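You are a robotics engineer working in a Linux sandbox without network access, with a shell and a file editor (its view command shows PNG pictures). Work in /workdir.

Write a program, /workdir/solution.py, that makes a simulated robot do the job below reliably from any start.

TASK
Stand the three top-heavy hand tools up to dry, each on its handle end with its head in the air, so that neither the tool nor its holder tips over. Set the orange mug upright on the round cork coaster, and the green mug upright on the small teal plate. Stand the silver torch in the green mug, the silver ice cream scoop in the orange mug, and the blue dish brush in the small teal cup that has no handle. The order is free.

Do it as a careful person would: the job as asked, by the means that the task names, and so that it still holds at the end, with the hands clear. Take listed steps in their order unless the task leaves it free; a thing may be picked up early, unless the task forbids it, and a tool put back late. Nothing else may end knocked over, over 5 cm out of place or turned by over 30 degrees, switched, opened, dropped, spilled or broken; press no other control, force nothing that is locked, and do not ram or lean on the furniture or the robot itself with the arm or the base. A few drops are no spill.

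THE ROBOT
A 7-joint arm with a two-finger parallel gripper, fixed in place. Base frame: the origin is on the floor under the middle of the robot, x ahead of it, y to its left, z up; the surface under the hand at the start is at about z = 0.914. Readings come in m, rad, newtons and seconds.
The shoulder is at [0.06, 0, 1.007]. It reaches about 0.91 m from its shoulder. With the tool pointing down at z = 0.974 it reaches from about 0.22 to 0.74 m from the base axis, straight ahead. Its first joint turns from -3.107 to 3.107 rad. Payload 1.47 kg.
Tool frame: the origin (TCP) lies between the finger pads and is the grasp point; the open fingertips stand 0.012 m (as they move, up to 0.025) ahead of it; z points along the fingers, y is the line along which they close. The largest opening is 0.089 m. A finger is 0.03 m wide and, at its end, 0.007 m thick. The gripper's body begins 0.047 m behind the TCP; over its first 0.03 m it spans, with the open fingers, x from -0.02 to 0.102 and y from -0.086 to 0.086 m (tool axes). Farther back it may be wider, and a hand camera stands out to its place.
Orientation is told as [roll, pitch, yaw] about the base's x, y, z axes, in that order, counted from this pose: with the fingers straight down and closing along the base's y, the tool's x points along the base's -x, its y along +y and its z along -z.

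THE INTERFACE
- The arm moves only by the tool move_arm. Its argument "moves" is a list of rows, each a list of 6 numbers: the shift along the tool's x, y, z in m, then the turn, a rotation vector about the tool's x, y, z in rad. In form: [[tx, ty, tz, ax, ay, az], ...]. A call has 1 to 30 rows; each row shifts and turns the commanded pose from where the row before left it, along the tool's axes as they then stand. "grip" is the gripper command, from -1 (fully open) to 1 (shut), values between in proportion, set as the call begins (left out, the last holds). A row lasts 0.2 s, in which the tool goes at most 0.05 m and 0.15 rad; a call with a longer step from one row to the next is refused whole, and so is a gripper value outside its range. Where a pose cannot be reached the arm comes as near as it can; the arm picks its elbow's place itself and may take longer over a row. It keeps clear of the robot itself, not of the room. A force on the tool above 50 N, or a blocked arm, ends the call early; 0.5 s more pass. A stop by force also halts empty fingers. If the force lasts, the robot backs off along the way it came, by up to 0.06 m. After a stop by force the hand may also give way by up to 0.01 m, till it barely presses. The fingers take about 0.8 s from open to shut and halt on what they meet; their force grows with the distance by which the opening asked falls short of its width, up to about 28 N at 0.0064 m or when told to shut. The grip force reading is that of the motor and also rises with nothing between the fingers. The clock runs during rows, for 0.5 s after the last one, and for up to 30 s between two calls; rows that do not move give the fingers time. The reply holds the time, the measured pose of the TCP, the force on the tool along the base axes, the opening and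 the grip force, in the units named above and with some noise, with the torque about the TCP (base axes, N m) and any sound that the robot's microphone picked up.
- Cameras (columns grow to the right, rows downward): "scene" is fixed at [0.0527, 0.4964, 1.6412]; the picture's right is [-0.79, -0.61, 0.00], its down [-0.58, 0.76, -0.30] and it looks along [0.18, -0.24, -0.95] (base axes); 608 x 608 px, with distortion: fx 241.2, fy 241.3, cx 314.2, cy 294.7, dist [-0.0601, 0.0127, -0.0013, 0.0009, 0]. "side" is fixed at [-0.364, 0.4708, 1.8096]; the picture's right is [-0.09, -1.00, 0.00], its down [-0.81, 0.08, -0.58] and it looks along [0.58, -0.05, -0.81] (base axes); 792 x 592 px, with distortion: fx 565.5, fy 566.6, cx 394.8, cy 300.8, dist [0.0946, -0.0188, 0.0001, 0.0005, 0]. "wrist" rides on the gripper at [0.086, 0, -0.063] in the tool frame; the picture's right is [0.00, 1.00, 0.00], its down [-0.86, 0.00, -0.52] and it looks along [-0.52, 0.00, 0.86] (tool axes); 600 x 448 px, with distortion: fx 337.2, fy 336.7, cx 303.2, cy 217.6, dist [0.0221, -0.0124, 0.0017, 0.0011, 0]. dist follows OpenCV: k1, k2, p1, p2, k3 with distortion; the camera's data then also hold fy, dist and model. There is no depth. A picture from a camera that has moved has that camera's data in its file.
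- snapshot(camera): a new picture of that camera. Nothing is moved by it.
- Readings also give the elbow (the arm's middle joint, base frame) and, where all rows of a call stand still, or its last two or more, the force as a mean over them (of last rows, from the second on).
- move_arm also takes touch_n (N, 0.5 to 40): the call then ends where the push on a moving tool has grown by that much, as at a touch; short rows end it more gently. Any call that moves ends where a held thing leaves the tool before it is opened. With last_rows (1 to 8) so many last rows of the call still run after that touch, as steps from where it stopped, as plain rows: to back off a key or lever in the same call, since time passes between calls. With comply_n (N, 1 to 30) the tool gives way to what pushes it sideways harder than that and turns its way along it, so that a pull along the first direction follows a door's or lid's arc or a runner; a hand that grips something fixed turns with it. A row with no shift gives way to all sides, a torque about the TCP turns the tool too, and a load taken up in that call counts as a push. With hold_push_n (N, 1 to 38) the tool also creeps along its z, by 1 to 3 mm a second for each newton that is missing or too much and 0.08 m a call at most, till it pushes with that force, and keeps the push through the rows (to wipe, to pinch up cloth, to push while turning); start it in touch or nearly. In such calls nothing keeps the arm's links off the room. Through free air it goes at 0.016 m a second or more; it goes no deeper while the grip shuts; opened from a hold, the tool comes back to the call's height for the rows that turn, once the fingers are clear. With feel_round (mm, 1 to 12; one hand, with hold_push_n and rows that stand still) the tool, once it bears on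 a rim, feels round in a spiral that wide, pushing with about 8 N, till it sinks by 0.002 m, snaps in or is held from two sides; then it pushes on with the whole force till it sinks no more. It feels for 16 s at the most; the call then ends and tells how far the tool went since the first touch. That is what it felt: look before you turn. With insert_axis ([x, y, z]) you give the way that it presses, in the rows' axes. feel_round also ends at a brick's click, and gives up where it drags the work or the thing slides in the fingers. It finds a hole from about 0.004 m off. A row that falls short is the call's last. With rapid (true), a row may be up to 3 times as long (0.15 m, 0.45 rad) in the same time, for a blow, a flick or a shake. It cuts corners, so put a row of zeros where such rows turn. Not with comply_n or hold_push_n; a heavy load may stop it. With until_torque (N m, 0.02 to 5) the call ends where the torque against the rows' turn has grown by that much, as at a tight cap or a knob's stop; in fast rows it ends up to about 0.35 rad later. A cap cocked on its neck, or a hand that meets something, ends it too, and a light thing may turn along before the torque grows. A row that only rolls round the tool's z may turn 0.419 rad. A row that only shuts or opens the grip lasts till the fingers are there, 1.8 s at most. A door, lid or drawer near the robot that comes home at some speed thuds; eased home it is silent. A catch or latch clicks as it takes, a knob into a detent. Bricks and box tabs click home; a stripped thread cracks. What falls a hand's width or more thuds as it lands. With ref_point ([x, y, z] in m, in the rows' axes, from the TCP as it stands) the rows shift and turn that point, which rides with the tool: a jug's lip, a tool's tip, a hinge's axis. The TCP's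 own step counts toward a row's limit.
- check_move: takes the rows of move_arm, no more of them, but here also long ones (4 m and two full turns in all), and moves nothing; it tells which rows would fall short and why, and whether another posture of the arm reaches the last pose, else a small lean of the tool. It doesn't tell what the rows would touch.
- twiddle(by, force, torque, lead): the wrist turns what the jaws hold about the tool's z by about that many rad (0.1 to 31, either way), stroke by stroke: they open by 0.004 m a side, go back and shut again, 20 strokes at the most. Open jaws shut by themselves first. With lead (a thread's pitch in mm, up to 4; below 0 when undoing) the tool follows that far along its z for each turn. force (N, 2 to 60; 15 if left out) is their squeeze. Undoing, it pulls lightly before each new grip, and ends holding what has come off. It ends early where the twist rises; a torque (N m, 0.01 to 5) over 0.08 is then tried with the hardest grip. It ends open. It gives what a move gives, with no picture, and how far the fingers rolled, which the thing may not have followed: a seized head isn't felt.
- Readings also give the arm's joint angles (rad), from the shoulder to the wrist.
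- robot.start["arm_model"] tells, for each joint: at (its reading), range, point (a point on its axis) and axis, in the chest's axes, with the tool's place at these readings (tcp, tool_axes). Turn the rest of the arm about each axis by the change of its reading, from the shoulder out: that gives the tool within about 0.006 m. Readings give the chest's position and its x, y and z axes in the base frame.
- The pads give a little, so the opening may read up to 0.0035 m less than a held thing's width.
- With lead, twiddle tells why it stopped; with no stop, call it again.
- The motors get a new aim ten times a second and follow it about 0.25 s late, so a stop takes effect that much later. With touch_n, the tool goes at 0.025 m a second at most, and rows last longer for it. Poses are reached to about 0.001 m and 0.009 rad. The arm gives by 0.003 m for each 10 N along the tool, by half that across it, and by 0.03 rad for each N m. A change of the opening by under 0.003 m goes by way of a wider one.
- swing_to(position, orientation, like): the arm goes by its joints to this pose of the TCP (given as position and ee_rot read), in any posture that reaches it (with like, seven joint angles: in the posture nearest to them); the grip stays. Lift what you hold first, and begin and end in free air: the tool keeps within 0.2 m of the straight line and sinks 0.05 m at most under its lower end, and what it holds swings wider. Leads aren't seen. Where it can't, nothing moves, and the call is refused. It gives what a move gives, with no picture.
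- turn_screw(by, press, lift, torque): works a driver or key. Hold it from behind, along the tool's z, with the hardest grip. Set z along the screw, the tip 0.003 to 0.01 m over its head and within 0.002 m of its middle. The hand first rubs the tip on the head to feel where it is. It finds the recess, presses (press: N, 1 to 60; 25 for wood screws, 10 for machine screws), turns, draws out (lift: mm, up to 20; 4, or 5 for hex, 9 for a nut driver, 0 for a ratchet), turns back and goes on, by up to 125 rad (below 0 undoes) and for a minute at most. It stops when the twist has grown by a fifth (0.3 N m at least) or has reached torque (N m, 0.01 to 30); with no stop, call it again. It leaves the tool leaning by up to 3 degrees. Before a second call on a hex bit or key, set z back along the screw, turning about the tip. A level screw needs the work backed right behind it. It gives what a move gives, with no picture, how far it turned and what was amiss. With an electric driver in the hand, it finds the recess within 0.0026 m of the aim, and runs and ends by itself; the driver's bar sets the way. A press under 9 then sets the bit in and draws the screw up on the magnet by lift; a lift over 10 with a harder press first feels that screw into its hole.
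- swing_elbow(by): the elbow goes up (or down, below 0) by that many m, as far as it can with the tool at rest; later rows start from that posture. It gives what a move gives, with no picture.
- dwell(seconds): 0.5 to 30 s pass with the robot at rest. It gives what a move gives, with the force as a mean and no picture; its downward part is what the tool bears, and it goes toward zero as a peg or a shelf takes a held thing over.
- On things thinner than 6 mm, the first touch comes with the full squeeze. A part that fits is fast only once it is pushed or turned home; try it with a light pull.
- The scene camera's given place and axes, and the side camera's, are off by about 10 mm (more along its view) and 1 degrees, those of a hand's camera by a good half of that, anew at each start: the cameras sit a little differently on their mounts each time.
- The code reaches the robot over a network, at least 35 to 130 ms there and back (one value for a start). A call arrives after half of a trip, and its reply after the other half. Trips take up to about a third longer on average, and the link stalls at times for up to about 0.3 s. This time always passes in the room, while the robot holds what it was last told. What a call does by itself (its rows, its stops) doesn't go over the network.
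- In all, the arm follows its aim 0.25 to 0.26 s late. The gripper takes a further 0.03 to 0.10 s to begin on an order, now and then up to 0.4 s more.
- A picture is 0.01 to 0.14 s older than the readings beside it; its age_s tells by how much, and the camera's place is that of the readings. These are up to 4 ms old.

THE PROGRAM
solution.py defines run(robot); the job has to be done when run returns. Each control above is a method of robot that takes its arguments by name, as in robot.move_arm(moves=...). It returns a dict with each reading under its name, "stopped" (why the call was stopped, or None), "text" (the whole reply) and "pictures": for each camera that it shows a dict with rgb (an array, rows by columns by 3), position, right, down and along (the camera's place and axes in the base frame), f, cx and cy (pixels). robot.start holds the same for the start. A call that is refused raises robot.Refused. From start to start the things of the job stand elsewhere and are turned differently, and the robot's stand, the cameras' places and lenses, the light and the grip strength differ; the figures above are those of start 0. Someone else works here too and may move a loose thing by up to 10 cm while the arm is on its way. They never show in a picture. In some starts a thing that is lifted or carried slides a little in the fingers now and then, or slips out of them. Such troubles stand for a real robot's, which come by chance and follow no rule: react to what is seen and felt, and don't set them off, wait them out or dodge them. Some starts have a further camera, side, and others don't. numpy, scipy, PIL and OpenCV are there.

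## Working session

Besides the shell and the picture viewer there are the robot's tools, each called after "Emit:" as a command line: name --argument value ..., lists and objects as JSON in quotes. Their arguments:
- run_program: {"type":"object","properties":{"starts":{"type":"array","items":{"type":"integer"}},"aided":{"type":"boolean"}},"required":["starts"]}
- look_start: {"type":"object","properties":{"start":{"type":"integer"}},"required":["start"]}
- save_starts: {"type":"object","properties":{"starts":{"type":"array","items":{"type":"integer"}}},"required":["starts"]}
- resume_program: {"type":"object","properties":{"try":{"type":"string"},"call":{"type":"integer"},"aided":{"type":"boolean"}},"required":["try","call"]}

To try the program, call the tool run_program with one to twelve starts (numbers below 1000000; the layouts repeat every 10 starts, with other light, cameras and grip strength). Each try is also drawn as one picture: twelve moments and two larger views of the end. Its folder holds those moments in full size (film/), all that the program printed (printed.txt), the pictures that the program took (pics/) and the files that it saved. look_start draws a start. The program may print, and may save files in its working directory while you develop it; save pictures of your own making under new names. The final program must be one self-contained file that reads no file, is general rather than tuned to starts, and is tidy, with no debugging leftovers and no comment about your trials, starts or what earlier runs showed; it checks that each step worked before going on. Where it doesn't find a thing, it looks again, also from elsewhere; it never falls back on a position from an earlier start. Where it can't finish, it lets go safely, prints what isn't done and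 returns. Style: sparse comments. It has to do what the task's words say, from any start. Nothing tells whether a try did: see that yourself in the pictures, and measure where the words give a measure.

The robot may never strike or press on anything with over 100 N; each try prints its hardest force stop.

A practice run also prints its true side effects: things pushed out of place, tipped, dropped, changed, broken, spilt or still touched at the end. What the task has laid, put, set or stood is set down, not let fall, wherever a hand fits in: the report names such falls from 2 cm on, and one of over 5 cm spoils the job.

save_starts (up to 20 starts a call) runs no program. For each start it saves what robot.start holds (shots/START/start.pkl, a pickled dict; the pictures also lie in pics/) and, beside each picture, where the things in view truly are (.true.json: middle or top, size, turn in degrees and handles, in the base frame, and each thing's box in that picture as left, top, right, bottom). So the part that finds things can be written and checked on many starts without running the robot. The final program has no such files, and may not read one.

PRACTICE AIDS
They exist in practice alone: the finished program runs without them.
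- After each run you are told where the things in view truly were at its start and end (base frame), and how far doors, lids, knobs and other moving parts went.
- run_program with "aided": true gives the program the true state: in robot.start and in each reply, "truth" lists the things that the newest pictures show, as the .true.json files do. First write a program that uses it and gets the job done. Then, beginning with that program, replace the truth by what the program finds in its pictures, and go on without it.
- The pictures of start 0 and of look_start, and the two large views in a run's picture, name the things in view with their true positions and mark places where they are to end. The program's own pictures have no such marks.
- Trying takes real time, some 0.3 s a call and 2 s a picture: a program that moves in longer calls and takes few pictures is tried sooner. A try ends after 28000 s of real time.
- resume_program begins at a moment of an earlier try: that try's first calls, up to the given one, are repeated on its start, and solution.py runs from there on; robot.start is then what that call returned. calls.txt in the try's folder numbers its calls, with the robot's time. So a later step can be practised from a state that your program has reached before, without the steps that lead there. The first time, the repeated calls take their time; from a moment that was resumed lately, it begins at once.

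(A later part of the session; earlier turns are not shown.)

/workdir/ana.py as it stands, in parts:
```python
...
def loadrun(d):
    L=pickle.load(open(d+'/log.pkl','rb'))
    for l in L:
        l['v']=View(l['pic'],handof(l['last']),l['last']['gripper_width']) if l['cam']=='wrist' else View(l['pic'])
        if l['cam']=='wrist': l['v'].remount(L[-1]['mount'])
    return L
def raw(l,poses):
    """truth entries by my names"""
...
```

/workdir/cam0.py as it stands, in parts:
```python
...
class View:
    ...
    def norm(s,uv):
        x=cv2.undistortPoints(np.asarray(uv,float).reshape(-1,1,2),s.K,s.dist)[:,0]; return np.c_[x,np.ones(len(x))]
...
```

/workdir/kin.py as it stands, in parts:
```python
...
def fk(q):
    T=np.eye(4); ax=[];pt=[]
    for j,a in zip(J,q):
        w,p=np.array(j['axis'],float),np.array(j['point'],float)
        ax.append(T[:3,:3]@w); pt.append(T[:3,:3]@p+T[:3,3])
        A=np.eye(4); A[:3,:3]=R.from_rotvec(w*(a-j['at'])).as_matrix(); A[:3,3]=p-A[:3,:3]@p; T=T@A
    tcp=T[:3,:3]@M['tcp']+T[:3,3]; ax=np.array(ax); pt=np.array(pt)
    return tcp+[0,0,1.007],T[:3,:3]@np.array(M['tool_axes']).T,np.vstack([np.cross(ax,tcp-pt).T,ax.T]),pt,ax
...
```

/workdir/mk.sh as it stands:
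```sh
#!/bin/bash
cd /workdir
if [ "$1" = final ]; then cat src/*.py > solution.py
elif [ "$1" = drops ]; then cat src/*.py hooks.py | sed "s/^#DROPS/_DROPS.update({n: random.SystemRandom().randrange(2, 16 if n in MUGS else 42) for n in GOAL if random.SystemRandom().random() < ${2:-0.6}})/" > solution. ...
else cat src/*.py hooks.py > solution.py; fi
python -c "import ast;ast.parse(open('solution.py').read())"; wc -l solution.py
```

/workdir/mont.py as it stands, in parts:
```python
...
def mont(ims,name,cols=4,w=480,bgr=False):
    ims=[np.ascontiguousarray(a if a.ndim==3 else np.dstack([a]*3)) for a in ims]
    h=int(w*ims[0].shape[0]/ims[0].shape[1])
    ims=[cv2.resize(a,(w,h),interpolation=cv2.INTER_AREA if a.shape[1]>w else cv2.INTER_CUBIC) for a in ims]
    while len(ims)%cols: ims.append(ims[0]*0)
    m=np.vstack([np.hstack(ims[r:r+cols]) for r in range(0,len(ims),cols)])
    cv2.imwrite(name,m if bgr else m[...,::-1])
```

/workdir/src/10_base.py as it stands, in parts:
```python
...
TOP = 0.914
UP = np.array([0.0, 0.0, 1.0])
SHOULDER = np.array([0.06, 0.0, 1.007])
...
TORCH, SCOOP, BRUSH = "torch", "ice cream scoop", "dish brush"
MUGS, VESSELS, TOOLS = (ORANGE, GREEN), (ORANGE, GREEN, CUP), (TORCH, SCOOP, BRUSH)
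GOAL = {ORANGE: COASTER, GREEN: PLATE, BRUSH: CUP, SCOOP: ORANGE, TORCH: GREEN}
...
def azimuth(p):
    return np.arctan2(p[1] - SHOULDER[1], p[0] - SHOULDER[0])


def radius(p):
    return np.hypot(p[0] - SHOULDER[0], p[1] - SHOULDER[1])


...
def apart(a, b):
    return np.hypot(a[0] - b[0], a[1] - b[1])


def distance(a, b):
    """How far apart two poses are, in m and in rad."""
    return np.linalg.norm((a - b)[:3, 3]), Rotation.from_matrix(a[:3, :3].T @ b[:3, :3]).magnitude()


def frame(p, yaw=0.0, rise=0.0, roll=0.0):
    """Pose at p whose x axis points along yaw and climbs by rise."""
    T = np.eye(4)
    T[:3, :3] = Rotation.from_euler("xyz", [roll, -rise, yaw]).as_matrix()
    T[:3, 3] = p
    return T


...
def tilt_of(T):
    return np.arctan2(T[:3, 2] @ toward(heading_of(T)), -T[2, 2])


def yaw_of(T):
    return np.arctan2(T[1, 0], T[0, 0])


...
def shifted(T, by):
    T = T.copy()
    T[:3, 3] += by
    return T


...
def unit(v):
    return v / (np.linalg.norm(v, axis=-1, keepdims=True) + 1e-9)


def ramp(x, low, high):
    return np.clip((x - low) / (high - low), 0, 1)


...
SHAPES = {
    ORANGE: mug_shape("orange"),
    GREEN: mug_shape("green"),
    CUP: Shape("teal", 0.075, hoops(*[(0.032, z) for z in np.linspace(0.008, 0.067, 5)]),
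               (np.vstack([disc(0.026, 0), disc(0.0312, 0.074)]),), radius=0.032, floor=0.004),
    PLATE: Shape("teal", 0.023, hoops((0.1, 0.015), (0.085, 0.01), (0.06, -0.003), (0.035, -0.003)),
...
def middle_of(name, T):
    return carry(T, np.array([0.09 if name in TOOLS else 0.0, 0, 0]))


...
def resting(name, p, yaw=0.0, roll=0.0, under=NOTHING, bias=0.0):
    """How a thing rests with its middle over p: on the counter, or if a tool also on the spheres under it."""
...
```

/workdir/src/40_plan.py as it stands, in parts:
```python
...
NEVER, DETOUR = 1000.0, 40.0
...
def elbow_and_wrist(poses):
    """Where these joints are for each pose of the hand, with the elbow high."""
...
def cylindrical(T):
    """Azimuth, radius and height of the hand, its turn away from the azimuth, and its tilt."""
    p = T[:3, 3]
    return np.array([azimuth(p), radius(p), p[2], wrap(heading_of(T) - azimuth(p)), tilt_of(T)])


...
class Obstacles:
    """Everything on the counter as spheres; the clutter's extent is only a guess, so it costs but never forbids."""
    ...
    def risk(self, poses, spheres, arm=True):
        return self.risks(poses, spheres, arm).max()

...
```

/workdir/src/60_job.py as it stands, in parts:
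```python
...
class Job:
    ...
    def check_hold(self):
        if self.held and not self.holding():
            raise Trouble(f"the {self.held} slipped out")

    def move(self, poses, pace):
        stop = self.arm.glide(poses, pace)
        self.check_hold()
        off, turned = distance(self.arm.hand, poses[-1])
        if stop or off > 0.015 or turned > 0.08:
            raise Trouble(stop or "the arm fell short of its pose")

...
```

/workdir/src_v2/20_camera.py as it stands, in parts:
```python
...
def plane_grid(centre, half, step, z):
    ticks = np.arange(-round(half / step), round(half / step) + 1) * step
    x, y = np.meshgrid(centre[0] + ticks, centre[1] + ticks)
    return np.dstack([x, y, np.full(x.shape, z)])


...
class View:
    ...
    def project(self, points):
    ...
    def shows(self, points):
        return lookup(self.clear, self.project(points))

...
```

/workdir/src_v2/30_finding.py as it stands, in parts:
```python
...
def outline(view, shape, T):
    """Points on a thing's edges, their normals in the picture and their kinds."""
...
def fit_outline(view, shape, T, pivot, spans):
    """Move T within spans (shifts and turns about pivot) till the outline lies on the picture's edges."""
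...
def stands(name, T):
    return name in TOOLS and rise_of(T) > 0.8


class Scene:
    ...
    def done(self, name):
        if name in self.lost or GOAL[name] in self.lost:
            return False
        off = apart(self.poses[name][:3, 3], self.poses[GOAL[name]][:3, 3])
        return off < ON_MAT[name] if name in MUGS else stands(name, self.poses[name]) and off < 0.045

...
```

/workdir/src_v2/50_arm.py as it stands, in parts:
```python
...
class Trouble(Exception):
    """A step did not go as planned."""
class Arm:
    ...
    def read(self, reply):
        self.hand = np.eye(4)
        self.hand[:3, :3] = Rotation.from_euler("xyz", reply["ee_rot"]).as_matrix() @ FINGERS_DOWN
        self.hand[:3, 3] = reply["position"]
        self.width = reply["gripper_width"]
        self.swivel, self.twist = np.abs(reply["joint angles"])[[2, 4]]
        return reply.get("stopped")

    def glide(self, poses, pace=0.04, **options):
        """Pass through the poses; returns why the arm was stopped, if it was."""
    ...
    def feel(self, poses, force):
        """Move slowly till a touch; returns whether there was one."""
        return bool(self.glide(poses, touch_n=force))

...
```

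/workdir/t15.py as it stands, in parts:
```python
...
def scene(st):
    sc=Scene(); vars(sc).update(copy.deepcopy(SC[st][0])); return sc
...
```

```bash
cd /workdir; python - <<'E'
from ana import *
import kin
rows=[]
for d in sorted(glob.glob('runs/01[0-9]_*')):
    for s in open(d+'/log.txt'):
        m=re.search(r' J \[(.*?)\]',s)
        if not m: continue
        q=np.array(eval(m.group(1))); tcp,R,_,pt,ax=kin.fk(q)
        T=np.eye(4);T[:3,:3]=R;T[:3,3]=tcp
        w=elbow_and_wrist(T[None])[1][0]; lat=abs(R[:,2]@unit(np.cross(UP,w-SHOULDER)))
        # true wrist: point of joint-5 axis nearest joint-6 axis
        A=np.c_[ax[4],-ax[5]]; k=np.linalg.lstsq(A,pt[5]-pt[4],rcond=None)[0]; tw=pt[4]+k[0]*ax[4]+[0,0,1.007]
        rows.append((lat,np.linalg.norm(w-SHOULDER),np.linalg.norm(tw-SHOULDER),q[3],q[4],q[5],tilt_of(T)))
r=np.array(rows); print(len(r))
for lo in np.arange(0,1,0.1):
    m=(r[:,0]>=lo)&(r[:,0]<lo+0.1)
    if m.any(): print(round(lo,1),m.sum(),np.percentile(r[m,2]-r[m,1],[0,5,50,95,100]))
print(r[np.argsort(-r[:,2])[:12]])
E
```

```text
5626
0.0 5055 [-0.    -0.     0.     0.004  0.15 ]
0.1 344 [-0.001 -0.001  0.     0.005  0.134]
0.2 132 [-0.002 -0.001 -0.001  0.001  0.006]
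0.3 19 [-0.005 -0.005 -0.002  0.012  0.012]
0.4 14 [-0.005 -0.002  0.031  0.076  0.106]
0.5 8 [0.001 0.002 0.003 0.031 0.038]
0.6 2 [0.121 0.121 0.121 0.121 0.121]
0.7 10 [-0.004 -0.003  0.107  0.144  0.144]
0.8 28 [-0.016 -0.01   0.066  0.144  0.146]
0.9 14 [-0.06  -0.054  0.008  0.043  0.076]
[[ 0.005  0.506  0.648  0.5    2.2   -1.7    0.171]
 [ 0.005  0.506  0.648  0.5    2.2   -1.7    0.171]
 [ 0.005  0.506  0.648  0.5    2.2   -1.7    0.171]
 [ 0.859  0.509  0.648  0.5    1.8   -1.3    1.254]
 [ 0.892  0.502  0.648  0.5    1.8   -1.4    1.227]
 [ 0.859  0.509  0.648  0.5    1.8   -1.3    1.254]
 [ 0.859  0.509  0.648  0.5    1.8   -1.3    1.254]
 [ 0.892  0.502  0.648  0.5    1.8   -1.4    1.227]
 [ 0.816  0.507  0.648  0.5    1.8   -1.3    1.185]
 [ 0.816  0.507  0.648  0.5    1.8   -1.3    1.185]
 [ 0.004  0.509  0.648  0.5    2.6   -1.7    0.326]
 [ 0.004  0.509  0.648  0.5    2.6   -1.7    0.326]]
```

```bash
cd /workdir; cat > ed.py <<'E'
def sub(f,a,b):
    f={'1':'src/10_base.py','2':'src/20_camera.py','3':'src/30_finding.py','4':'src/40_plan.py','5':'src/50_arm.py','6':'src/60_job.py'}.get(str(f),f)
    s=open(f).read(); assert s.count(a)==1,(f,a,s.count(a)); open(f,'w').write(s.replace(a,b))
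E
python - <<'E'
from ed import sub
sub(4,'''    """Cost of coming near the limits of the arm."""
    wrist = elbow_and_wrist(poses)[1]
    reach, out = np.linalg.norm(wrist - SHOULDER, axis=1), radius(wrist.T)
    turn, tilt = np.abs([cylindrical(T)[3:] for T in poses]).T
    beyond = (reach > 0.642) | (reach < 0.2) | (out < 0.07) | (turn > 3.03) | (tilt > 1.65)
    return NEVER * beyond + 3 * (ramp(reach, 0.61, 0.642) + ramp(reach, 0.28, 0.2) + ramp(out, 0.14, 0.07))
''','''    """Cost of coming near the limits of the arm; a wrist that is bent sideways may roll over and lose reach."""
    wrist = elbow_and_wrist(poses)[1]
    reach, out = np.linalg.norm(wrist - SHOULDER, axis=1), radius(wrist.T)
    sideways = np.abs((poses[:, :3, 2] * unit(np.cross(UP, wrist - SHOULDER))).sum(1))
    stretch = reach + 0.14 * ramp(sideways, 0.35, 0.75)
    turn, tilt = np.abs([cylindrical(T)[3:] for T in poses]).T
    beyond = (stretch > 0.642) | (reach < 0.2) | (out < 0.07) | (turn > 3.03) | (tilt > 1.65)
    return NEVER * beyond + 3 * (ramp(stretch, 0.61, 0.642) + ramp(reach, 0.28, 0.2) + ramp(out, 0.14, 0.07))
''')
sub(6,'''        stop = self.arm.glide(poses, pace)
        self.check_hold()
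        off, turned = distance(self.arm.hand, poses[-1])
        if stop or off > 0.015 or turned > 0.08:
            raise Trouble(stop or "the arm fell short of its pose")
''','''        way, stop = [self.arm.hand, *poses], self.arm.glide(poses, pace)
        self.check_hold()
        if stop:
            raise Trouble(stop)
        off, turned = np.transpose([distance(self.arm.hand, pose) for pose in way])
        if off[-1] > 0.015 or turned[-1] > 0.08:
            self.arm.glide(way[np.argmin(off + 0.1 * turned)::-1][:8], pace)
            raise Trouble("the arm fell short of its pose")
''')
sub(6,'''        self.move([shifted(grasp.hand, z * UP) for z in (grasp.hover - 0.01, 0.055)], 0.03)
        self.arm.feel([grasp.hand], 4)
''','''        self.arm.feel([shifted(grasp.hand, (grasp.hover - 0.01) * UP), grasp.hand], 4)
''')
sub(6,'''                    T = self.arm.hand @ self.grip
                    self.scene.poses[self.held] = resting(self.held, middle_of(self.held, T), yaw_of(T))
                    self.scene.lost.add(self.held)
                    self.held = None
''','''                    self.scene.fell(self.held, self.arm.hand @ self.grip)
                    self.held = None
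''')
sub(3,'''    def floor_for(self, p):''','''    def fell(self, name, T):
        """A thing has slipped from pose T; it and whatever it may have knocked must be found anew."""
        p = middle_of(name, T)
        self.poses[name] = resting(name, p, yaw_of(T))
        self.lost |= {n for n, T in self.poses.items() if n in VESSELS + TOOLS and apart(middle_of(n, T), p) < 0.2}

    def floor_for(self, p):''')
E
grep -n "lost" src/*.py
```

```text
src/30_finding.py:404:        self.poses, self.lost = {}, set(SHAPES)
src/30_finding.py:413:        if name in self.lost or GOAL[name] in self.lost:
src/30_finding.py:422:        self.lost |= {n for n, T in self.poses.items() if n in VESSELS + TOOLS and apart(middle_of(n, T), p) < 0.2}
src/30_finding.py:432:        others = without(self.poses, name, *self.lost)
src/30_finding.py:460:        self.lost.discard(name)
src/60_job.py:99:        self.scene.lost.add(name)
src/60_job.py:206:                self.scene.lost.add(GOAL[name])
src/60_job.py:240:        self.scene.lost.add(name)
src/60_job.py:277:            if name in scene.lost:
src/60_job.py:279:        todo = [name for name in GOAL if name in hopeful and not scene.done(name) and GOAL[name] not in scene.lost]
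```

```bash
cd /workdir; python - <<'E'
from ed import sub
sub(3,'''        """A thing has slipped from pose T; it and whatever it may have knocked must be found anew."""
        p = middle_of(name, T)
        self.poses[name] = resting(name, p, yaw_of(T))
        self.lost |= {n for n, T in self.poses.items() if n in VESSELS + TOOLS and apart(middle_of(n, T), p) < 0.2}
''','''        """A thing has slipped from pose T; it and whatever stands near by must be found anew."""
        p = middle_of(name, T)
        self.poses[name] = resting(name, p, yaw_of(T))
        self.lost |= {name} | {n for n, pose in self.poses.items()
                               if (n in VESSELS or stands(n, pose)) and apart(pose[:3, 3], p) < 0.2}
''')
sub(6,'''        for name in hopeful:
            if name in scene.lost:
                return self.find, name
        todo = [name for name in GOAL if name in hopeful and not scene.done(name) and GOAL[name] not in scene.lost]
        todo = [name for name in todo if GOAL[name] not in MUGS or GOAL[name] in todo or scene.done(GOAL[name])]
''','''        todo = [name for name in GOAL if name in hopeful and not (scene.done(name) or {name, GOAL[name]} & scene.lost)]
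        todo = [name for name in todo if GOAL[name] not in MUGS or GOAL[name] in todo or scene.done(GOAL[name])]
        for name in hopeful:
            if name in scene.lost and (name in scene.poses or not self.attempts[name] or not todo):
                return self.find, name
''')
sub(6,"0 if worked else 3","0 if worked else 2")
sub(4,'''                cost = grasp.cost + (name in TOOLS and any(n in MUGS for n in left))
''','''                pinned = Obstacles(then, name).risk([shifted(scene.poses[name], 0.03 * UP)], SHAPES[name].spheres, False)
                cost = grasp.cost + 20 * (pinned >= NEVER) + (name in TOOLS and any(n in MUGS for n in left))
''')
E
python t15.py 2>&1 | grep -v "^    [go]" | cut -c1-75 | awk '{printf "%s%s", $0, (NR%4==0?"\n":" |")}' | sed 's/  */ /g' | cut -c1-260; ./mk.sh drops 0.6
```

```text
1 order 4.7s | dish 0.0+0.5 d1.5 t0.07 o51 T-0.0 route 8.9 st 4.6 n23 t 0.0 0.1 h 4 4 | torch 0.0+2.2 d-2.1 t0.07 o66 T-0.0 route 20.6 st 0.1 n27 t 0.1 0.2 h 3 | ice c 0.0+0.8 d-2.3 t0.07 o40 T0.0 route 13.1 st 0.0 n28 t 0.1 0.2 h 4 
2 order 5.3s | dish 0.0+0.8 d1.6 t0.07 o51 T0.0 route 11.0 st 2.7 n26 t 0.0 0.1 h 4 4 | ice c 0.5+1.5 d2.5 t-0.15 o40 T0.0 route 18.9 st 12.0 n36 t 0.2 0.2 h 4 | torch 0.0+2.2 d-2.0 t0.07 o66 T-0.0 route 16.4 st 0.0 n29 t 0.1 0.3 h 3
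3 order 7.8s | dish 0.0+0.1 d2.5 t0.07 o51 T-0.0 route 11.3 st 3.4 n31 t 0.0 0.2 h 4 | torch 0.0+2.2 d-1.5 t0.07 o66 T0.0 route 15.8 st 0.0 n28 t 0.2 0.3 h 3 | ice c 0.0+0.8 d-2.1 t0.07 o40 T0.0 route 12.3 st 0.0 n27 t 0.1 0.3 h 4 
4 order 6.2s | dish 0.0+0.0 d1.0 t0.07 o51 T0.0 route 10.5 st 1.6 n23 t 0.1 0.2 h 4 4 | ice c 0.0+0.8 d-2.2 t0.07 o40 T-0.0 route 11.3 st 0.9 n26 t 0.1 0.3 h 4 | torch 0.0+2.2 d1.2 t0.07 o66 T0.0 route 13.6 st 0.0 n21 t 0.2 0.2 h 3 3
5 order 5.7s | dish 0.7+0.0 d0.2 t0.07 o51 T-0.0 route 8.3 st 3.3 n16 t 0.0 0.1 h 4 4 | torch 0.0+2.2 d-2.0 t0.07 o66 T0.0 route 17.0 st 0.0 n32 t 0.1 0.2 h 3 | ice c 0.0+0.8 d-2.2 t0.07 o40 T-0.0 route 12.2 st 0.0 n23 t 0.1 0.2 h 4
6 order 4.5s | dish 0.0+0.0 d-1.6 t0.07 o51 T0.0 route 8.4 st 0.0 n25 t 0.0 0.1 h 4 4 | ice c 0.0+0.8 d-2.2 t0.07 o40 T0.0 route 12.8 st 0.0 n27 t 0.1 0.2 h 4 | torch 0.0+2.2 d0.7 t0.07 o66 T0.0 route 13.8 st 1.2 n20 t 0.1 0.1 h 3 3
7 order 5.0s | torch 0.0+2.2 d-0.6 t0.07 o66 T0.0 route 13.9 st 0.0 n20 t 0.1 0.1 h 3 | dish 0.0+0.9 d0.3 t0.07 o51 T-0.0 route 7.4 st 0.0 n16 t 0.1 0.1 h 4 4 | ice c 0.0+0.8 d-2.5 t0.07 o40 T-0.0 route 13.9 st 6.0 n24 t 0.1 0.2 h 4
8 order 7.7s | dish 0.5+1.9 d-0.3 t-0.15 o51 T-0.0 route 7.3 st 0.0 n16 t 0.3 0.1 h 4 | torch 0.1+2.2 d-1.5 t0.07 o66 T0.0 route 16.5 st 0.0 n28 t 0.1 0.2 h 3 | ice c 0.0+2.1 d-0.8 t0.07 o40 T-0.3 route 11.8 st 4.8 n16 t 0.2 0.1 h 4
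9 order 3.9s | dish 0.0+0.0 d-2.7 t0.07 o51 T0.0 route 9.7 st 2.1 n28 t 0.0 0.1 h 4 4 | torch 0.0+2.2 d-2.0 t0.07 o66 T-0.0 route 18.1 st 0.0 n31 t 0.1 0.2 h 3 | ice c 0.0+0.8 d-2.2 t0.07 o40 T0.0 route 14.8 st 0.0 n24 t 0.1 0.1 h 4 
10 order 7.0s | dish 0.0+2.2 d-2.7 t0.07 o51 T-0.0 route 13.6 st 11.3 n29 t 0.2 0.2 h | torch 0.0+2.2 d-2.0 t0.07 o66 T0.0 route 16.4 st 0.0 n28 t 0.2 0.2 h 3 | ice c 0.0+0.8 d2.3 t0.07 o40 T0.0 route 11.4 st 0.0 n33 t 0.1 0.2 h 4 4
1738 solution.py
```

Emit:
run_program --starts '[70,71,73,74,77,78]' --aided true

```text
start 70: the program ran to its end; ended at 449 s after 212 calls; force stops 0; side effects: none; picture: runs/017_start70/film.png
truly, at the start (base frame, m): mug middle [0.502, 0.313, 0.962], turned -113.0 degrees; cork coaster middle [0.286, 0.632, 0.917], turned -132.0 degrees; mug middle [0.563, 0.617, 0.962], turned 105.0 degrees; side plate middle [0.014, 0.713, 0.926], turned -44.0 degrees; torch middle [0.168, 0.451, 0.936], turned -45.0 degrees; dish brush middle [0.363, 0.201, 0.928], turned -123.0 degrees; brush cup top [0.68, 0.29, 0.918], turned -20.0 degrees; ice cream scoop middle [0.083, 0.569, 0.927], turned -140.0 degrees; mug top [0.51, 0.33, 0.92], turned -113.0 degrees; brush cup middle [0.68, 0.29, 0.952], turned -20.0 degrees
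truly, at the end (base frame, m): mug middle [0.291, 0.615, 0.968], turned -77.0 degrees; cork coaster middle [0.286, 0.631, 0.917], turned -132.0 degrees; mug middle [0.0, 0.724, 0.967], turned 140.0 degrees; side plate middle [0.014, 0.713, 0.926], turned -44.0 degrees; torch middle [0.014, 0.729, 1.009], turned 91.0 degrees; mug top [0.014, 0.713, 0.925], turned 140.0 degrees; dish brush middle [0.701, 0.297, 0.997], turned 22.0 degrees; brush cup top [0.68, 0.29, 0.918], turned -20.0 degrees; ice cream scoop middle [0.281, 0.658, 1.009], turned 104.0 degrees; mug top [0.286, 0.633, 0.927], turned -77.0 degrees; brush cup middle [0.68, 0.29, 0.952], turned -20.0 degrees; hand soap pump middle [0.9, 0.424, 1.092], slid to -0.0 (shut 0.0, open 0.013); hand soap bottle middle [0.901, 0.428, 0.992], turned -20.0 degrees
truly, parts that move: hand soap pump slides from 0 (shut) to 13 (open) mm: -0 at the start, -0 to -0 on the way, -0 at the end; milk frother on button slides from 0 (shut) to 2 (open) mm: -0 at the start, -0 to -0 on the way, -0 at the end; frother whisk turns from 0 (shut) to 360 (open) degrees: -0 at the start, -0 to -0 on the way, -0 at the end; pod drawer slides from 0 (shut) to 220 (open) mm: 0 at the start, 0 to 0 on the way, 0 at the end; cup size dial turns from 0 (shut) to 120 (open) degrees: 0 at the start, 0 to 0 on the way, 0 at the end; left tip-out tray turns from 0 (shut) to 40 (open) degrees: -0 at the start, -0 to -0 on the way, -0 at the end; faucet spout turns from -35 (shut) to 75 (open) degrees: 0 at the start, 0 to 0 on the way, 0 at the end; coffee maker brew button slides from 0 (shut) to 2 (open) mm: -0 at the start, -0 to -0 on the way, -0 at the end
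Trouble: injected drop
Trouble: the dish brush slipped out
Trouble: the ice cream scoop slipped out

start 71: the program ran to its end; ended at 758 s after 411 calls; force stops 0; side effects: none; picture: runs/017_start71/film.png
truly, at the start (base frame, m): mug middle [0.317, 0.397, 0.962], turned 154.0 degrees; cork coaster middle [0.296, 0.581, 0.917], turned 144.0 degrees; mug middle [0.581, 0.467, 0.962], turned 60.0 degrees; side plate middle [0.092, 0.714, 0.926], turned -45.0 degrees; torch middle [0.12, 0.446, 0.936], turned -45.0 degrees; mug top [0.572, 0.451, 0.92], turned 60.0 degrees; dish brush middle [0.47, 0.423, 0.928], turned 139.0 degrees; brush cup top [0.675, 0.295, 0.918], turned -154.0 degrees; ice cream scoop middle [0.097, 0.532, 0.927], turned -45.0 degrees
truly, at the end (base frame, m): mug middle [0.287, 0.59, 0.968], turned 163.0 degrees; cork coaster middle [0.295, 0.581, 0.917], turned 145.0 degrees; mug middle [0.093, 0.732, 0.967], turned 92.0 degrees; side plate middle [0.091, 0.714, 0.926], turned -45.0 degrees; torch middle [0.096, 0.729, 1.009], turned 78.0 degrees; mug top [0.094, 0.714, 0.925], turned 92.0 degrees; dish brush middle [0.696, 0.304, 0.996], turned 24.0 degrees; brush cup top [0.675, 0.295, 0.918], turned -154.0 degrees; ice cream scoop middle [0.142, 0.482, 0.927], turned 80.0 degrees; mug top [0.305, 0.585, 0.927], turned 163.0 degrees; brush cup middle [0.675, 0.295, 0.952], turned -154.0 degrees; hand soap pump middle [0.852, 0.419, 1.092], slid to -0.0 (shut 0.0, open 0.013); hand soap bottle middle [0.853, 0.422, 0.992], turned -20.0 degrees
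truly, parts that move: hand soap pump slides from 0 (shut) to 13 (open) mm: -0 at the start, -0 to -0 on the way, -0 at the end; milk frother on button slides from 0 (shut) to 2 (open) mm: -0 at the start, -0 to -0 on the way, -0 at the end; frother whisk turns from 0 (shut) to 360 (open) degrees: -0 at the start, -0 to -0 on the way, -0 at the end; pod drawer slides from 0 (shut) to 220 (open) mm: 0 at the start, 0 to 0 on the way, 0 at the end; cup size dial turns from 0 (shut) to 120 (open) degrees: 0 at the start, 0 to 0 on the way, 0 at the end; coffee maker brew button slides from 0 (shut) to 2 (open) mm: -0 at the start, -0 to -0 on the way, -0 at the end; faucet spout turns from -35 (shut) to 75 (open) degrees: 0 at the start, 0 to 0 on the way, 0 at the end
Trouble: the green mug slipped out
Trouble: the orange mug slipped out
Trouble: the green mug does not go down to its place
Trouble: the dish brush slipped out
Trouble: the dish brush slipped out
Trouble: the dish brush slipped out
Trouble: the torch slipped out
While making the hand free: stopped in row 3: the held thing left the tool; the commanded pose is now the measured one
Trouble: the orange mug is off its place
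Trouble: the orange mug is off its place
Trouble: the orange mug is off its place
Trouble: the ice cream scoop slipped out
Trouble: the orange mug is off its place
Trouble: the orange mug is off its place
Trouble: the orange mug is off its place
Not done: the orange mug is not at its place, the cork coaster.
Not done: the ice cream scoop is not at its place, the orange mug.

start 73: the program ran to its end; ended at 491 s after 247 calls; force stops 0; side effects: none; picture: runs/017_start73/film.png
truly, at the start (base frame, m): mug middle [0.338, 0.383, 0.962], turned -134.0 degrees; cork coaster middle [0.305, 0.533, 0.917], turned -39.0 degrees; mug middle [0.587, 0.587, 0.962], turned -171.0 degrees; side plate middle [0.148, 0.658, 0.926], turned -45.0 degrees; torch middle [0.235, 0.252, 0.936], turned -41.0 degrees; mug top [0.605, 0.59, 0.92], turned -171.0 degrees; dish brush middle [0.515, 0.1, 0.928], turned 159.0 degrees; brush cup top [0.61, 0.216, 0.918], turned -24.0 degrees; ice cream scoop middle [0.154, 0.475, 0.927], turned -45.0 degrees; dishwasher start button middle [0.285, 0.155, 0.842], slid to -0.0 (shut 0.0, open 0.002); dishwasher power button middle [0.25, 0.191, 0.842], slid to -0.0 (shut 0.0, open 0.002); brush cup middle [0.61, 0.216, 0.952], turned -24.0 degrees
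truly, at the end (base frame, m): mug middle [0.289, 0.518, 0.968], turned -136.0 degrees; cork coaster middle [0.301, 0.535, 0.917], turned -40.0 degrees; mug middle [0.135, 0.644, 0.967], turned -133.0 degrees; side plate middle [0.148, 0.658, 0.926], turned -45.0 degrees; torch middle [0.151, 0.67, 1.007], turned 84.0 degrees; mug top [0.148, 0.658, 0.925], turned -133.0 degrees; dish brush middle [0.634, 0.223, 0.996], turned 21.0 degrees; brush cup top [0.61, 0.216, 0.918], turned -24.0 degrees; ice cream scoop middle [0.313, 0.553, 1.007], turned 67.0 degrees; mug top [0.302, 0.531, 0.927], turned -136.0 degrees; brush cup middle [0.61, 0.216, 0.952], turned -24.0 degrees; hand soap pump middle [0.908, 0.363, 1.092], slid to -0.0 (shut 0.0, open 0.013)
truly, parts that move: dishwasher start button slides from 0 (shut) to 2 (open) mm: -0 at the start, -0 to -0 on the way, -0 at the end; dishwasher power button slides from 0 (shut) to 2 (open) mm: -0 at the start, -0 to -0 on the way, -0 at the end; hand soap pump slides from 0 (shut) to 13 (open) mm: -0 at the start, -0 to -0 on the way, -0 at the end; frother whisk turns from 0 (shut) to 360 (open) degrees: -0 at the start, -0 to -0 on the way, -0 at the end; left tip-out tray turns from 0 (shut) to 40 (open) degrees: -0 at the start, -0 to -0 on the way, -0 at the end; clean or dirty sign turns from 0 (shut) to 180 (open) degrees: 0 at the start, 0 to 0 on the way, 0 at the end; milk frother on button slides from 0 (shut) to 2 (open) mm: -0 at the start, -0 to -0 on the way, -0 at the end
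Trouble: the green mug slipped out
Trouble: injected drop
Trouble: the dish brush slipped out
Trouble: the torch slipped out
Trouble: the ice cream scoop slipped out

start 74: the program ran to its end; ended at 515 s after 239 calls; force stops 0; side effects: none; picture: runs/017_start74/film.png
truly, at the start (base frame, m): mug middle [0.395, 0.41, 0.962], turned 179.0 degrees; cork coaster middle [0.316, 0.551, 0.917], turned 112.0 degrees; mug middle [0.493, 0.586, 0.962], turned -178.0 degrees; side plate middle [0.061, 0.737, 0.926], turned -32.0 degrees; torch middle [0.086, 0.397, 0.936], turned 163.0 degrees; mug top [0.512, 0.587, 0.92], turned -178.0 degrees; dish brush middle [0.223, 0.242, 0.928], turned 120.0 degrees; brush cup top [0.564, 0.392, 0.918], turned -48.0 degrees; ice cream scoop middle [0.139, 0.49, 0.927], turned -45.0 degrees; mug top [0.414, 0.409, 0.92], turned 179.0 degrees
truly, at the end (base frame, m): mug middle [0.303, 0.55, 0.968], turned -176.0 degrees; cork coaster middle [0.316, 0.551, 0.917], turned 111.0 degrees; mug middle [0.046, 0.728, 0.967], turned -147.0 degrees; side plate middle [0.061, 0.737, 0.926], turned -32.0 degrees; torch middle [0.151, 0.574, 0.997], turned 71.0 degrees; mug top [0.062, 0.738, 0.925], turned -147.0 degrees; dish brush middle [0.581, 0.406, 0.997], turned 39.0 degrees; brush cup top [0.563, 0.392, 0.918], turned -48.0 degrees; ice cream scoop middle [0.332, 0.571, 1.009], turned 65.0 degrees; mug top [0.321, 0.552, 0.927], turned -176.0 degrees; brush cup middle [0.563, 0.392, 0.952], turned -48.0 degrees
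truly, parts that move: clean or dirty sign turns from 0 (shut) to 180 (open) degrees: 0 at the start, 0 to 0 on the way, 0 at the end; milk frother on button slides from 0 (shut) to 2 (open) mm: -0 at the start, -0 to -0 on the way, -0 at the end; frother whisk turns from 0 (shut) to 360 (open) degrees: -0 at the start, -0 to -0 on the way, -0 at the end; pod drawer slides from 0 (shut) to 220 (open) mm: 0 at the start, 0 to 0 on the way, 0 at the end; hand soap pump slides from 0 (shut) to 13 (open) mm: -0 at the start, -0 to -0 on the way, -0 at the end
Trouble: the dish brush slipped out
Trouble: the ice cream scoop slipped out
Trouble: the torch slipped out
Trouble: the torch is not to be seen
Trouble: the torch is not to be seen
Trouble: the torch is not to be seen
Not done: the torch is not at its place, the green mug.

start 77: the program ran to its end; ended at 370 s after 184 calls; force stops 0; side effects: none; picture: runs/017_start77/film.png
truly, at the start (base frame, m): mug middle [0.34, 0.43, 0.962], turned -31.0 degrees; cork coaster middle [0.254, 0.552, 0.917], turned 19.0 degrees; mug middle [0.612, 0.42, 0.962], turned 173.0 degrees; side plate middle [0.068, 0.677, 0.926], turned 25.0 degrees; torch middle [0.111, 0.397, 0.936], turned 43.0 degrees; mug top [0.631, 0.417, 0.92], turned 173.0 degrees; dish brush middle [0.35, 0.213, 0.928], turned 58.0 degrees; brush cup top [0.522, 0.244, 0.918], turned -41.0 degrees; ice cream scoop middle [-0.007, 0.488, 0.927], turned -46.0 degrees; mug top [0.324, 0.44, 0.92], turned -31.0 degrees; brush cup middle [0.522, 0.244, 0.952], turned -41.0 degrees
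truly, at the end (base frame, m): mug middle [0.274, 0.543, 0.968], turned -29.0 degrees; cork coaster middle [0.256, 0.551, 0.917], turned 19.0 degrees; mug middle [0.055, 0.663, 0.967], turned -135.0 degrees; side plate middle [0.068, 0.677, 0.926], turned 25.0 degrees; torch middle [0.066, 0.69, 1.007], turned 86.0 degrees; mug top [0.068, 0.677, 0.925], turned -135.0 degrees; dish brush middle [0.544, 0.25, 0.996], turned 31.0 degrees; brush cup top [0.522, 0.244, 0.918], turned -41.0 degrees; ice cream scoop middle [0.265, 0.575, 1.007], turned 75.0 degrees; mug top [0.257, 0.552, 0.927], turned -29.0 degrees; brush cup middle [0.522, 0.244, 0.952], turned -41.0 degrees
truly, parts that move: hand soap pump slides from 0 (shut) to 13 (open) mm: -0 at the start, -0 to -0 on the way, -0 at the end; clean or dirty sign turns from 0 (shut) to 180 (open) degrees: 0 at the start, 0 to 0 on the way, 0 at the end; milk frother on button slides from 0 (shut) to 2 (open) mm: -0 at the start, -0 to -0 on the way, -0 at the end; left tip-out tray turns from 0 (shut) to 40 (open) degrees: -0 at the start, -0 to -0 on the way, -0 at the end
Trouble: injected drop
Trouble: the dish brush slipped out

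start 78: the program ran to its end; ended at 475 s after 233 calls; force stops 0; side effects: none; picture: runs/017_start78/film.png
truly, at the start (base frame, m): mug middle [0.466, 0.395, 0.962], turned -56.0 degrees; cork coaster middle [0.409, 0.547, 0.917], turned 167.0 degrees; mug middle [0.662, 0.497, 0.962], turned -56.0 degrees; side plate middle [-0.006, 0.655, 0.926], turned 130.0 degrees; torch middle [0.153, 0.376, 0.936], turned -21.0 degrees; mug top [0.652, 0.512, 0.92], turned -56.0 degrees; dish brush middle [0.482, 0.117, 0.928], turned -4.0 degrees; brush cup top [0.356, 0.34, 0.918], turned 98.0 degrees; ice cream scoop middle [0.14, 0.568, 0.927], turned 35.0 degrees; mug top [0.456, 0.411, 0.92], turned -56.0 degrees; brush cup middle [0.356, 0.34, 0.952], turned 98.0 degrees
truly, at the end (base frame, m): mug middle [0.423, 0.533, 0.968], turned -45.0 degrees; cork coaster middle [0.409, 0.547, 0.917], turned 167.0 degrees; mug middle [0.014, 0.655, 0.967], turned 1.0 degrees; side plate middle [-0.006, 0.655, 0.926], turned 130.0 degrees; torch middle [-0.009, 0.667, 1.007], turned 94.0 degrees; mug top [-0.005, 0.655, 0.925], turned 1.0 degrees; dish brush middle [0.356, 0.366, 0.996], turned 96.0 degrees; ice cream scoop middle [0.41, 0.571, 1.007], turned 93.0 degrees; mug top [0.41, 0.547, 0.927], turned -45.0 degrees; brush cup middle [0.353, 0.343, 0.952], turned 96.0 degrees
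truly, parts that move: frother whisk turns from 0 (shut) to 360 (open) degrees: -0 at the start, -0 to -0 on the way, -0 at the end; clean or dirty sign turns from 0 (shut) to 180 (open) degrees: 0 at the start, 0 to 0 on the way, 0 at the end; pod drawer slides from 0 (shut) to 220 (open) mm: 0 at the start, 0 to 0 on the way, 0 at the end; coffee drawer slides from 0 (shut) to 475 (open) mm: 0 at the start, 0 to 0 on the way, 0 at the end; left tip-out tray turns from 0 (shut) to 40 (open) degrees: -0 at the start, -0 to -0 on the way, -0 at the end; coffee maker brew button slides from 0 (shut) to 2 (open) mm: -0 at the start, -0 to -0 on the way, -0 at the end; cup size dial turns from 0 (shut) to 120 (open) degrees: 0 at the start, 0 to 0 on the way, 0 at the end; coffee maker power button slides from 0 (shut) to 2 (open) mm: -0 at the start, -0 to -0 on the way, -0 at the end
Trouble: the green mug slipped out
Trouble: the dish brush slipped out
Trouble: the dish brush slipped out
Trouble: the ice cream scoop slipped out
While making the hand free: stopped in row 1: the held thing left the tool; the commanded pose is now the measured one
Trouble: the ice cream scoop slipped out
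```

```bash
cd /workdir; python ana.py 017_start71 017_start74 | grep -v "row 1$" | uniq | cut -c1-150; grep -n "TROUB\|spot orange\|spot cork\|touch \|DROP" runs/017_start71/log.txt | cut -c1-110 | sed -n 1,48p
```

```text
== runs/017_start71
  22 pick held green  err(hand) [-6. -0.  9.] tilt 1 0 w 0.0114
  23 deliver>seek held green  err(hand) [-4. -2. 12.] tilt 4 0 w 0.0099
  24 deliver>seek held green  err(hand) [-2. -1. 17.] tilt 7 0 w 0.0094
  25 deliver>seek held green  err(hand) [-1. -2. 18.] tilt 7 0 w 0.0094
  31 pick held orange err(hand) [4. 2. 1.] tilt 8 1 w 0.0125
  32 deliver>seek held orange err(hand) [4. 1. 1.] tilt 8 0 w 0.0125
   DROP green mug 7 [0.5791, 0.5249, 1.0375] 0.7
   TROUBLE the green mug slipped out transfer>deliver>seek>travel>check_hold
   DROP orange mug 8 [0.3345, 0.5005, 1.0469] 0.7
   TROUBLE the orange mug slipped out transfer>deliver>travel>check_hold
   TROUBLE the green mug does not go down to its place transfer>deliver
   TROUBLE the dish brush slipped out transfer>deliver>seek>travel>check_hold
   DROP dish brush 10 [0.4371, 0.3778, 0.9791] 0.08
   TROUBLE the dish brush slipped out transfer>deliver>seek>travel>check_hold
   DROP torch 3 [0.1545, 0.4165, 0.9792] 0.07
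   TROUBLE the torch slipped out transfer>deliver>seek>travel>check_hold
   TROUBLE stopped in row 3: the held thing left the tool; the commanded pose is now the measured one recover
   TROUBLE the orange mug is off its place transfer>deliver>landing
   DROP ice cream scoop 13 [0.151, 0.4812, 1.0695] 0.58
   TROUBLE the ice cream scoop slipped out transfer>deliver>seek>travel>check_hold
   TROUBLE the orange mug is off its place transfer>deliver>landing
   touch ['24', '1', '0', '1', ' -3', 'c 0', 'c -2', 'c -1', 'c -0', 'c -1', 'c -0'] min elbow 1.2426 pics 137 clock 757.8 ['END cpu 145'] min in_hand
   end orang 11/0, green 3/0, dish  23/57, ice c 193/0 BAD, torch 16/67
== runs/017_start74
  66 deliver>seek held ice cr err(hand) [ 4. -0. 10.] tilt 90 105 w 0.0187
  67 deliver held ice cr err(hand) [-0.  0. 11.] tilt 90 96 w 0.0187
   TROUBLE the dish brush slipped out transfer>deliver>seek>travel>check_hold
   DROP ice cream scoop 1 [0.3231, 0.4174, 1.0953] 0.99
   TROUBLE the ice cream scoop slipped out transfer>deliver>seek>travel>check_hold
   NOT SEEN ice cream scoop 0.24
   DROP torch 3 [0.1538, 0.583, 1.1803] 1.37
   TROUBLE the torch slipped out transfer>deliver>seek>travel>check_hold
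   NOT SEEN torch 0.00
   NOT SEEN torch 0.18
   TROUBLE the torch is not to be seen find
   NOT SEEN torch 0.19
   TROUBLE the torch is not to be seen find
   NOT SEEN torch 0.04
   TROUBLE the torch is not to be seen find
   NOT SEEN ice cream scoop 0.18
   NOT SEEN ice cream scoop 0.42
   touch ['3', '4', ' -2', 'c 2'] min elbow 1.2407 pics 93 clock 514.8 ['END cpu 109'] min in_hand 0.47
   end orang 6/0, green 1/0, dish  23/58, ice c 22/121, torch 187/87 BAD
21:   spot orange mug 0.99 [0.334 0.389 0.914] [153.   0.   0.]
24:   spot cork coaster 1.00 [0.295 0.579 0.914] [0. 0. 0.]
41:DROP green mug 7 [0.5791, 0.5249, 1.0375] 0.7
43:TROUBLE the green mug slipped out transfer>deliver>seek>travel>check_hold
51:   spot orange mug 1.00 [0.333 0.388 0.914] [153.   0.   0.]
55:   spot orange mug 0.70 [0.333 0.388 0.914] [156.   0.   0.]
63:   spot cork coaster 0.85 [0.296 0.577 0.914] [0. 0. 0.]
65:DROP orange mug 8 [0.3345, 0.5005, 1.0469] 0.7
67:TROUBLE the orange mug slipped out transfer>deliver>travel>check_hold
72:   spot orange mug 0.74 [0.315 0.505 0.914] [168.   0.   0.]
112:TROUBLE the green mug does not go down to its place transfer>deliver
118:NOTE touch green 24
128:   spot orange mug 0.67 [0.315 0.505 0.914] [168.   0.   0.]
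131:   spot orange mug 0.50 [0.312 0.507 0.914] [174.   0.   0.]
139:   spot cork coaster 0.53 [0.295 0.58  0.914] [0. 0. 0.]
144:NOTE touch orang 1
150:   spot orange mug 0.91 [0.305 0.584 0.921] [162.   0.   0.]
170:NOTE touch green 0
195:TROUBLE the dish brush slipped out transfer>deliver>seek>travel>check_hold
216:DROP dish brush 10 [0.4371, 0.3778, 0.9791] 0.08
218:TROUBLE the dish brush slipped out transfer>deliver>seek>travel>check_hold
240:TROUBLE the dish brush slipped out transfer>deliver>seek>travel>check_hold
262:DROP torch 3 [0.1545, 0.4165, 0.9792] 0.07
264:TROUBLE the torch slipped out transfer>deliver>seek>travel>check_hold
266:TROUBLE stopped in row 3: the held thing left the tool; the commanded pose is now the measured one recover
300:NOTE touch torch 1
309:   spot orange mug 0.92 [0.305 0.584 0.921] [162.   0.   0.]
336:NOTE touch dish  -3
357:TROUBLE the orange mug is off its place transfer>deliver>landing
362:NOTE touch ice c 0
374:   spot orange mug 0.92 [0.305 0.584 0.921] [162.   0.   0.]
388:TROUBLE the orange mug is off its place transfer>deliver>landing
394:NOTE touch ice c -2
406:   spot orange mug 0.91 [0.305 0.584 0.921] [162.   0.   0.]
420:TROUBLE the orange mug is off its place transfer>deliver>landing
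426:NOTE touch ice c -1
451:DROP ice cream scoop 13 [0.151, 0.4812, 1.0695] 0.58
453:TROUBLE the ice cream scoop slipped out transfer>deliver>seek>travel>check_hold
473:TROUBLE the orange mug is off its place transfer>deliver>landing
478:NOTE touch ice c -0
489:   spot orange mug 0.93 [0.305 0.584 0.921] [162.   0.   0.]
503:TROUBLE the orange mug is off its place transfer>deliver>landing
508:NOTE touch ice c -1
519:   spot orange mug 0.93 [0.305 0.584 0.921] [162.   0.   0.]
533:TROUBLE the orange mug is off its place transfer>deliver>landing
539:NOTE touch ice c -0
```

```bash
cd /workdir; cat > t27.py <<'E'
from ana import *
def on_end(view,near):
    for p in plane_grid(near,0.05,0.05,TOP).reshape(-1,3):
        T=frame(p,azimuth(p),np.pi/2)
        yield fit_outline(view,SHAPES[TORCH],T,frame(p),[0.03,0.03,0,0,0,0])
ims=[]
for d,ids in (('016_start61',range(42,62)),('017_start74',None)):
    L=loadrun('runs/'+d)
    if ids is None:
        k=[i for i,l in enumerate(L) if l['tag']=='recover' ][2]; ids=range(k+1,k+20)
    for i in ids:
        l=L[i]; t=raw(l,l['poses']).get(TORCH)
        if not t or l['held']: continue
        v=l['v']; c=np.array(t['centre'])
        if v.shows(np.array([[c+0.08*UP]]))[0,0]<0.5: continue
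        ss=sorted(on_end(v,c+[0.015,-0.01,0]),key=lambda s:-(s.edges[0]+s.edges[1]*0.5+s.edges[2]*0.5))
        print(d,i,' | '.join(f'{1000*apart(s.pose[:3,3],c):.0f} {np.array(s.edges).round(2)} {s.seen:.1f}' for s in [ss[0]]+[s for s in ss if apart(s.pose[:3,3],c)>0.012][:2]))
        img=v.rgb.copy(); p=outline(v,SHAPES[TORCH],ss[0].pose)[0]
        for u in v.project(p): cv2.circle(img,tuple(np.int32(u)),1,(255,0,0),-1)
        u=np.clip(v.project(c+0.04*UP).astype(int),100,(500,348)); ims.append(img[u[1]-100:u[1]+100,u[0]-100:u[0]+100])
mont(ims,'v/a.png',6,300)
E
python t27.py
```

```text
016_start61 42 4 [0.41 0.54 0.04] 1.0 | 53 [0.19 0.32 0.16] 1.0 | 28 [0.33 0.13 0.06] 1.0
016_start61 43 4 [0.48 0.58 0.32] 1.0 | 90 [0.33 0.1  0.2 ] 1.0 | 50 [0.28 0.14 0.03] 1.0
016_start61 44 4 [0.33 0.76 0.27] 0.7 | 73 [0.21 0.14 0.22] 1.0 | 73 [0.2  0.16 0.22] 1.0
016_start61 45 3 [0.39 0.54 0.1 ] 1.0 | 49 [0.21 0.32 0.13] 1.0 | 38 [0.2  0.32 0.06] 1.0
016_start61 50 3 [0.34 0.57 0.34] 1.0 | 55 [0.15 0.49 0.07] 0.8 | 55 [0.19 0.16 0.1 ] 1.0
016_start61 51 4 [0.38 0.56 0.45] 1.0 | 73 [0.21 0.47 0.  ] 0.7 | 68 [0.23 0.17 0.11] 1.0
016_start61 58 6 [0.35 0.29 0.27] 0.8 | 28 [0.33 0.25 0.07] 0.7 | 14 [0.32 0.14 0.12] 0.8
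016_start61 59 4 [0.39 0.67 0.34] 1.0 | 60 [0.26 0.1  0.09] 1.0 | 46 [0.21 0.16 0.08] 1.0
017_start74 48 3 [0.28 0.42 0.49] 1.0 | 54 [0.23 0.25 0.09] 0.7 | 44 [0.14 0.18 0.06] 1.0
017_start74 49 2 [0.33 0.5  0.42] 0.9 | 48 [0.25 0.42 0.03] 0.9 | 66 [0.25 0.16 0.19] 0.7
017_start74 50 4 [0.45 0.7  0.05] 1.0 | 49 [0.16 0.35 0.05] 1.0 | 83 [0.14 0.21 0.12] 1.0
017_start74 51 3 [0.44 0.56 0.26] 1.0 | 84 [0.19 0.29 0.04] 1.0 | 58 [0.2  0.11 0.04] 1.0
017_start74 52 3 [0.39 0.7  0.26] 0.7 | 125 [0.21 0.22 0.19] 1.0 | 94 [0.19 0.24 0.06] 0.9
017_start74 53 5 [0.46 0.62 0.08] 1.0 | 93 [0.24 0.17 0.21] 1.0 | 38 [0.16 0.3  0.08] 1.0
017_start74 58 3 [0.36 0.62 0.19] 1.0 | 49 [0.15 0.34 0.05] 1.0 | 61 [0.17 0.14 0.19] 1.0
017_start74 59 3 [0.35 0.48 0.43] 1.0 | 23 [0.32 0.14 0.08] 0.8 | 58 [0.2  0.1  0.03] 1.0
```

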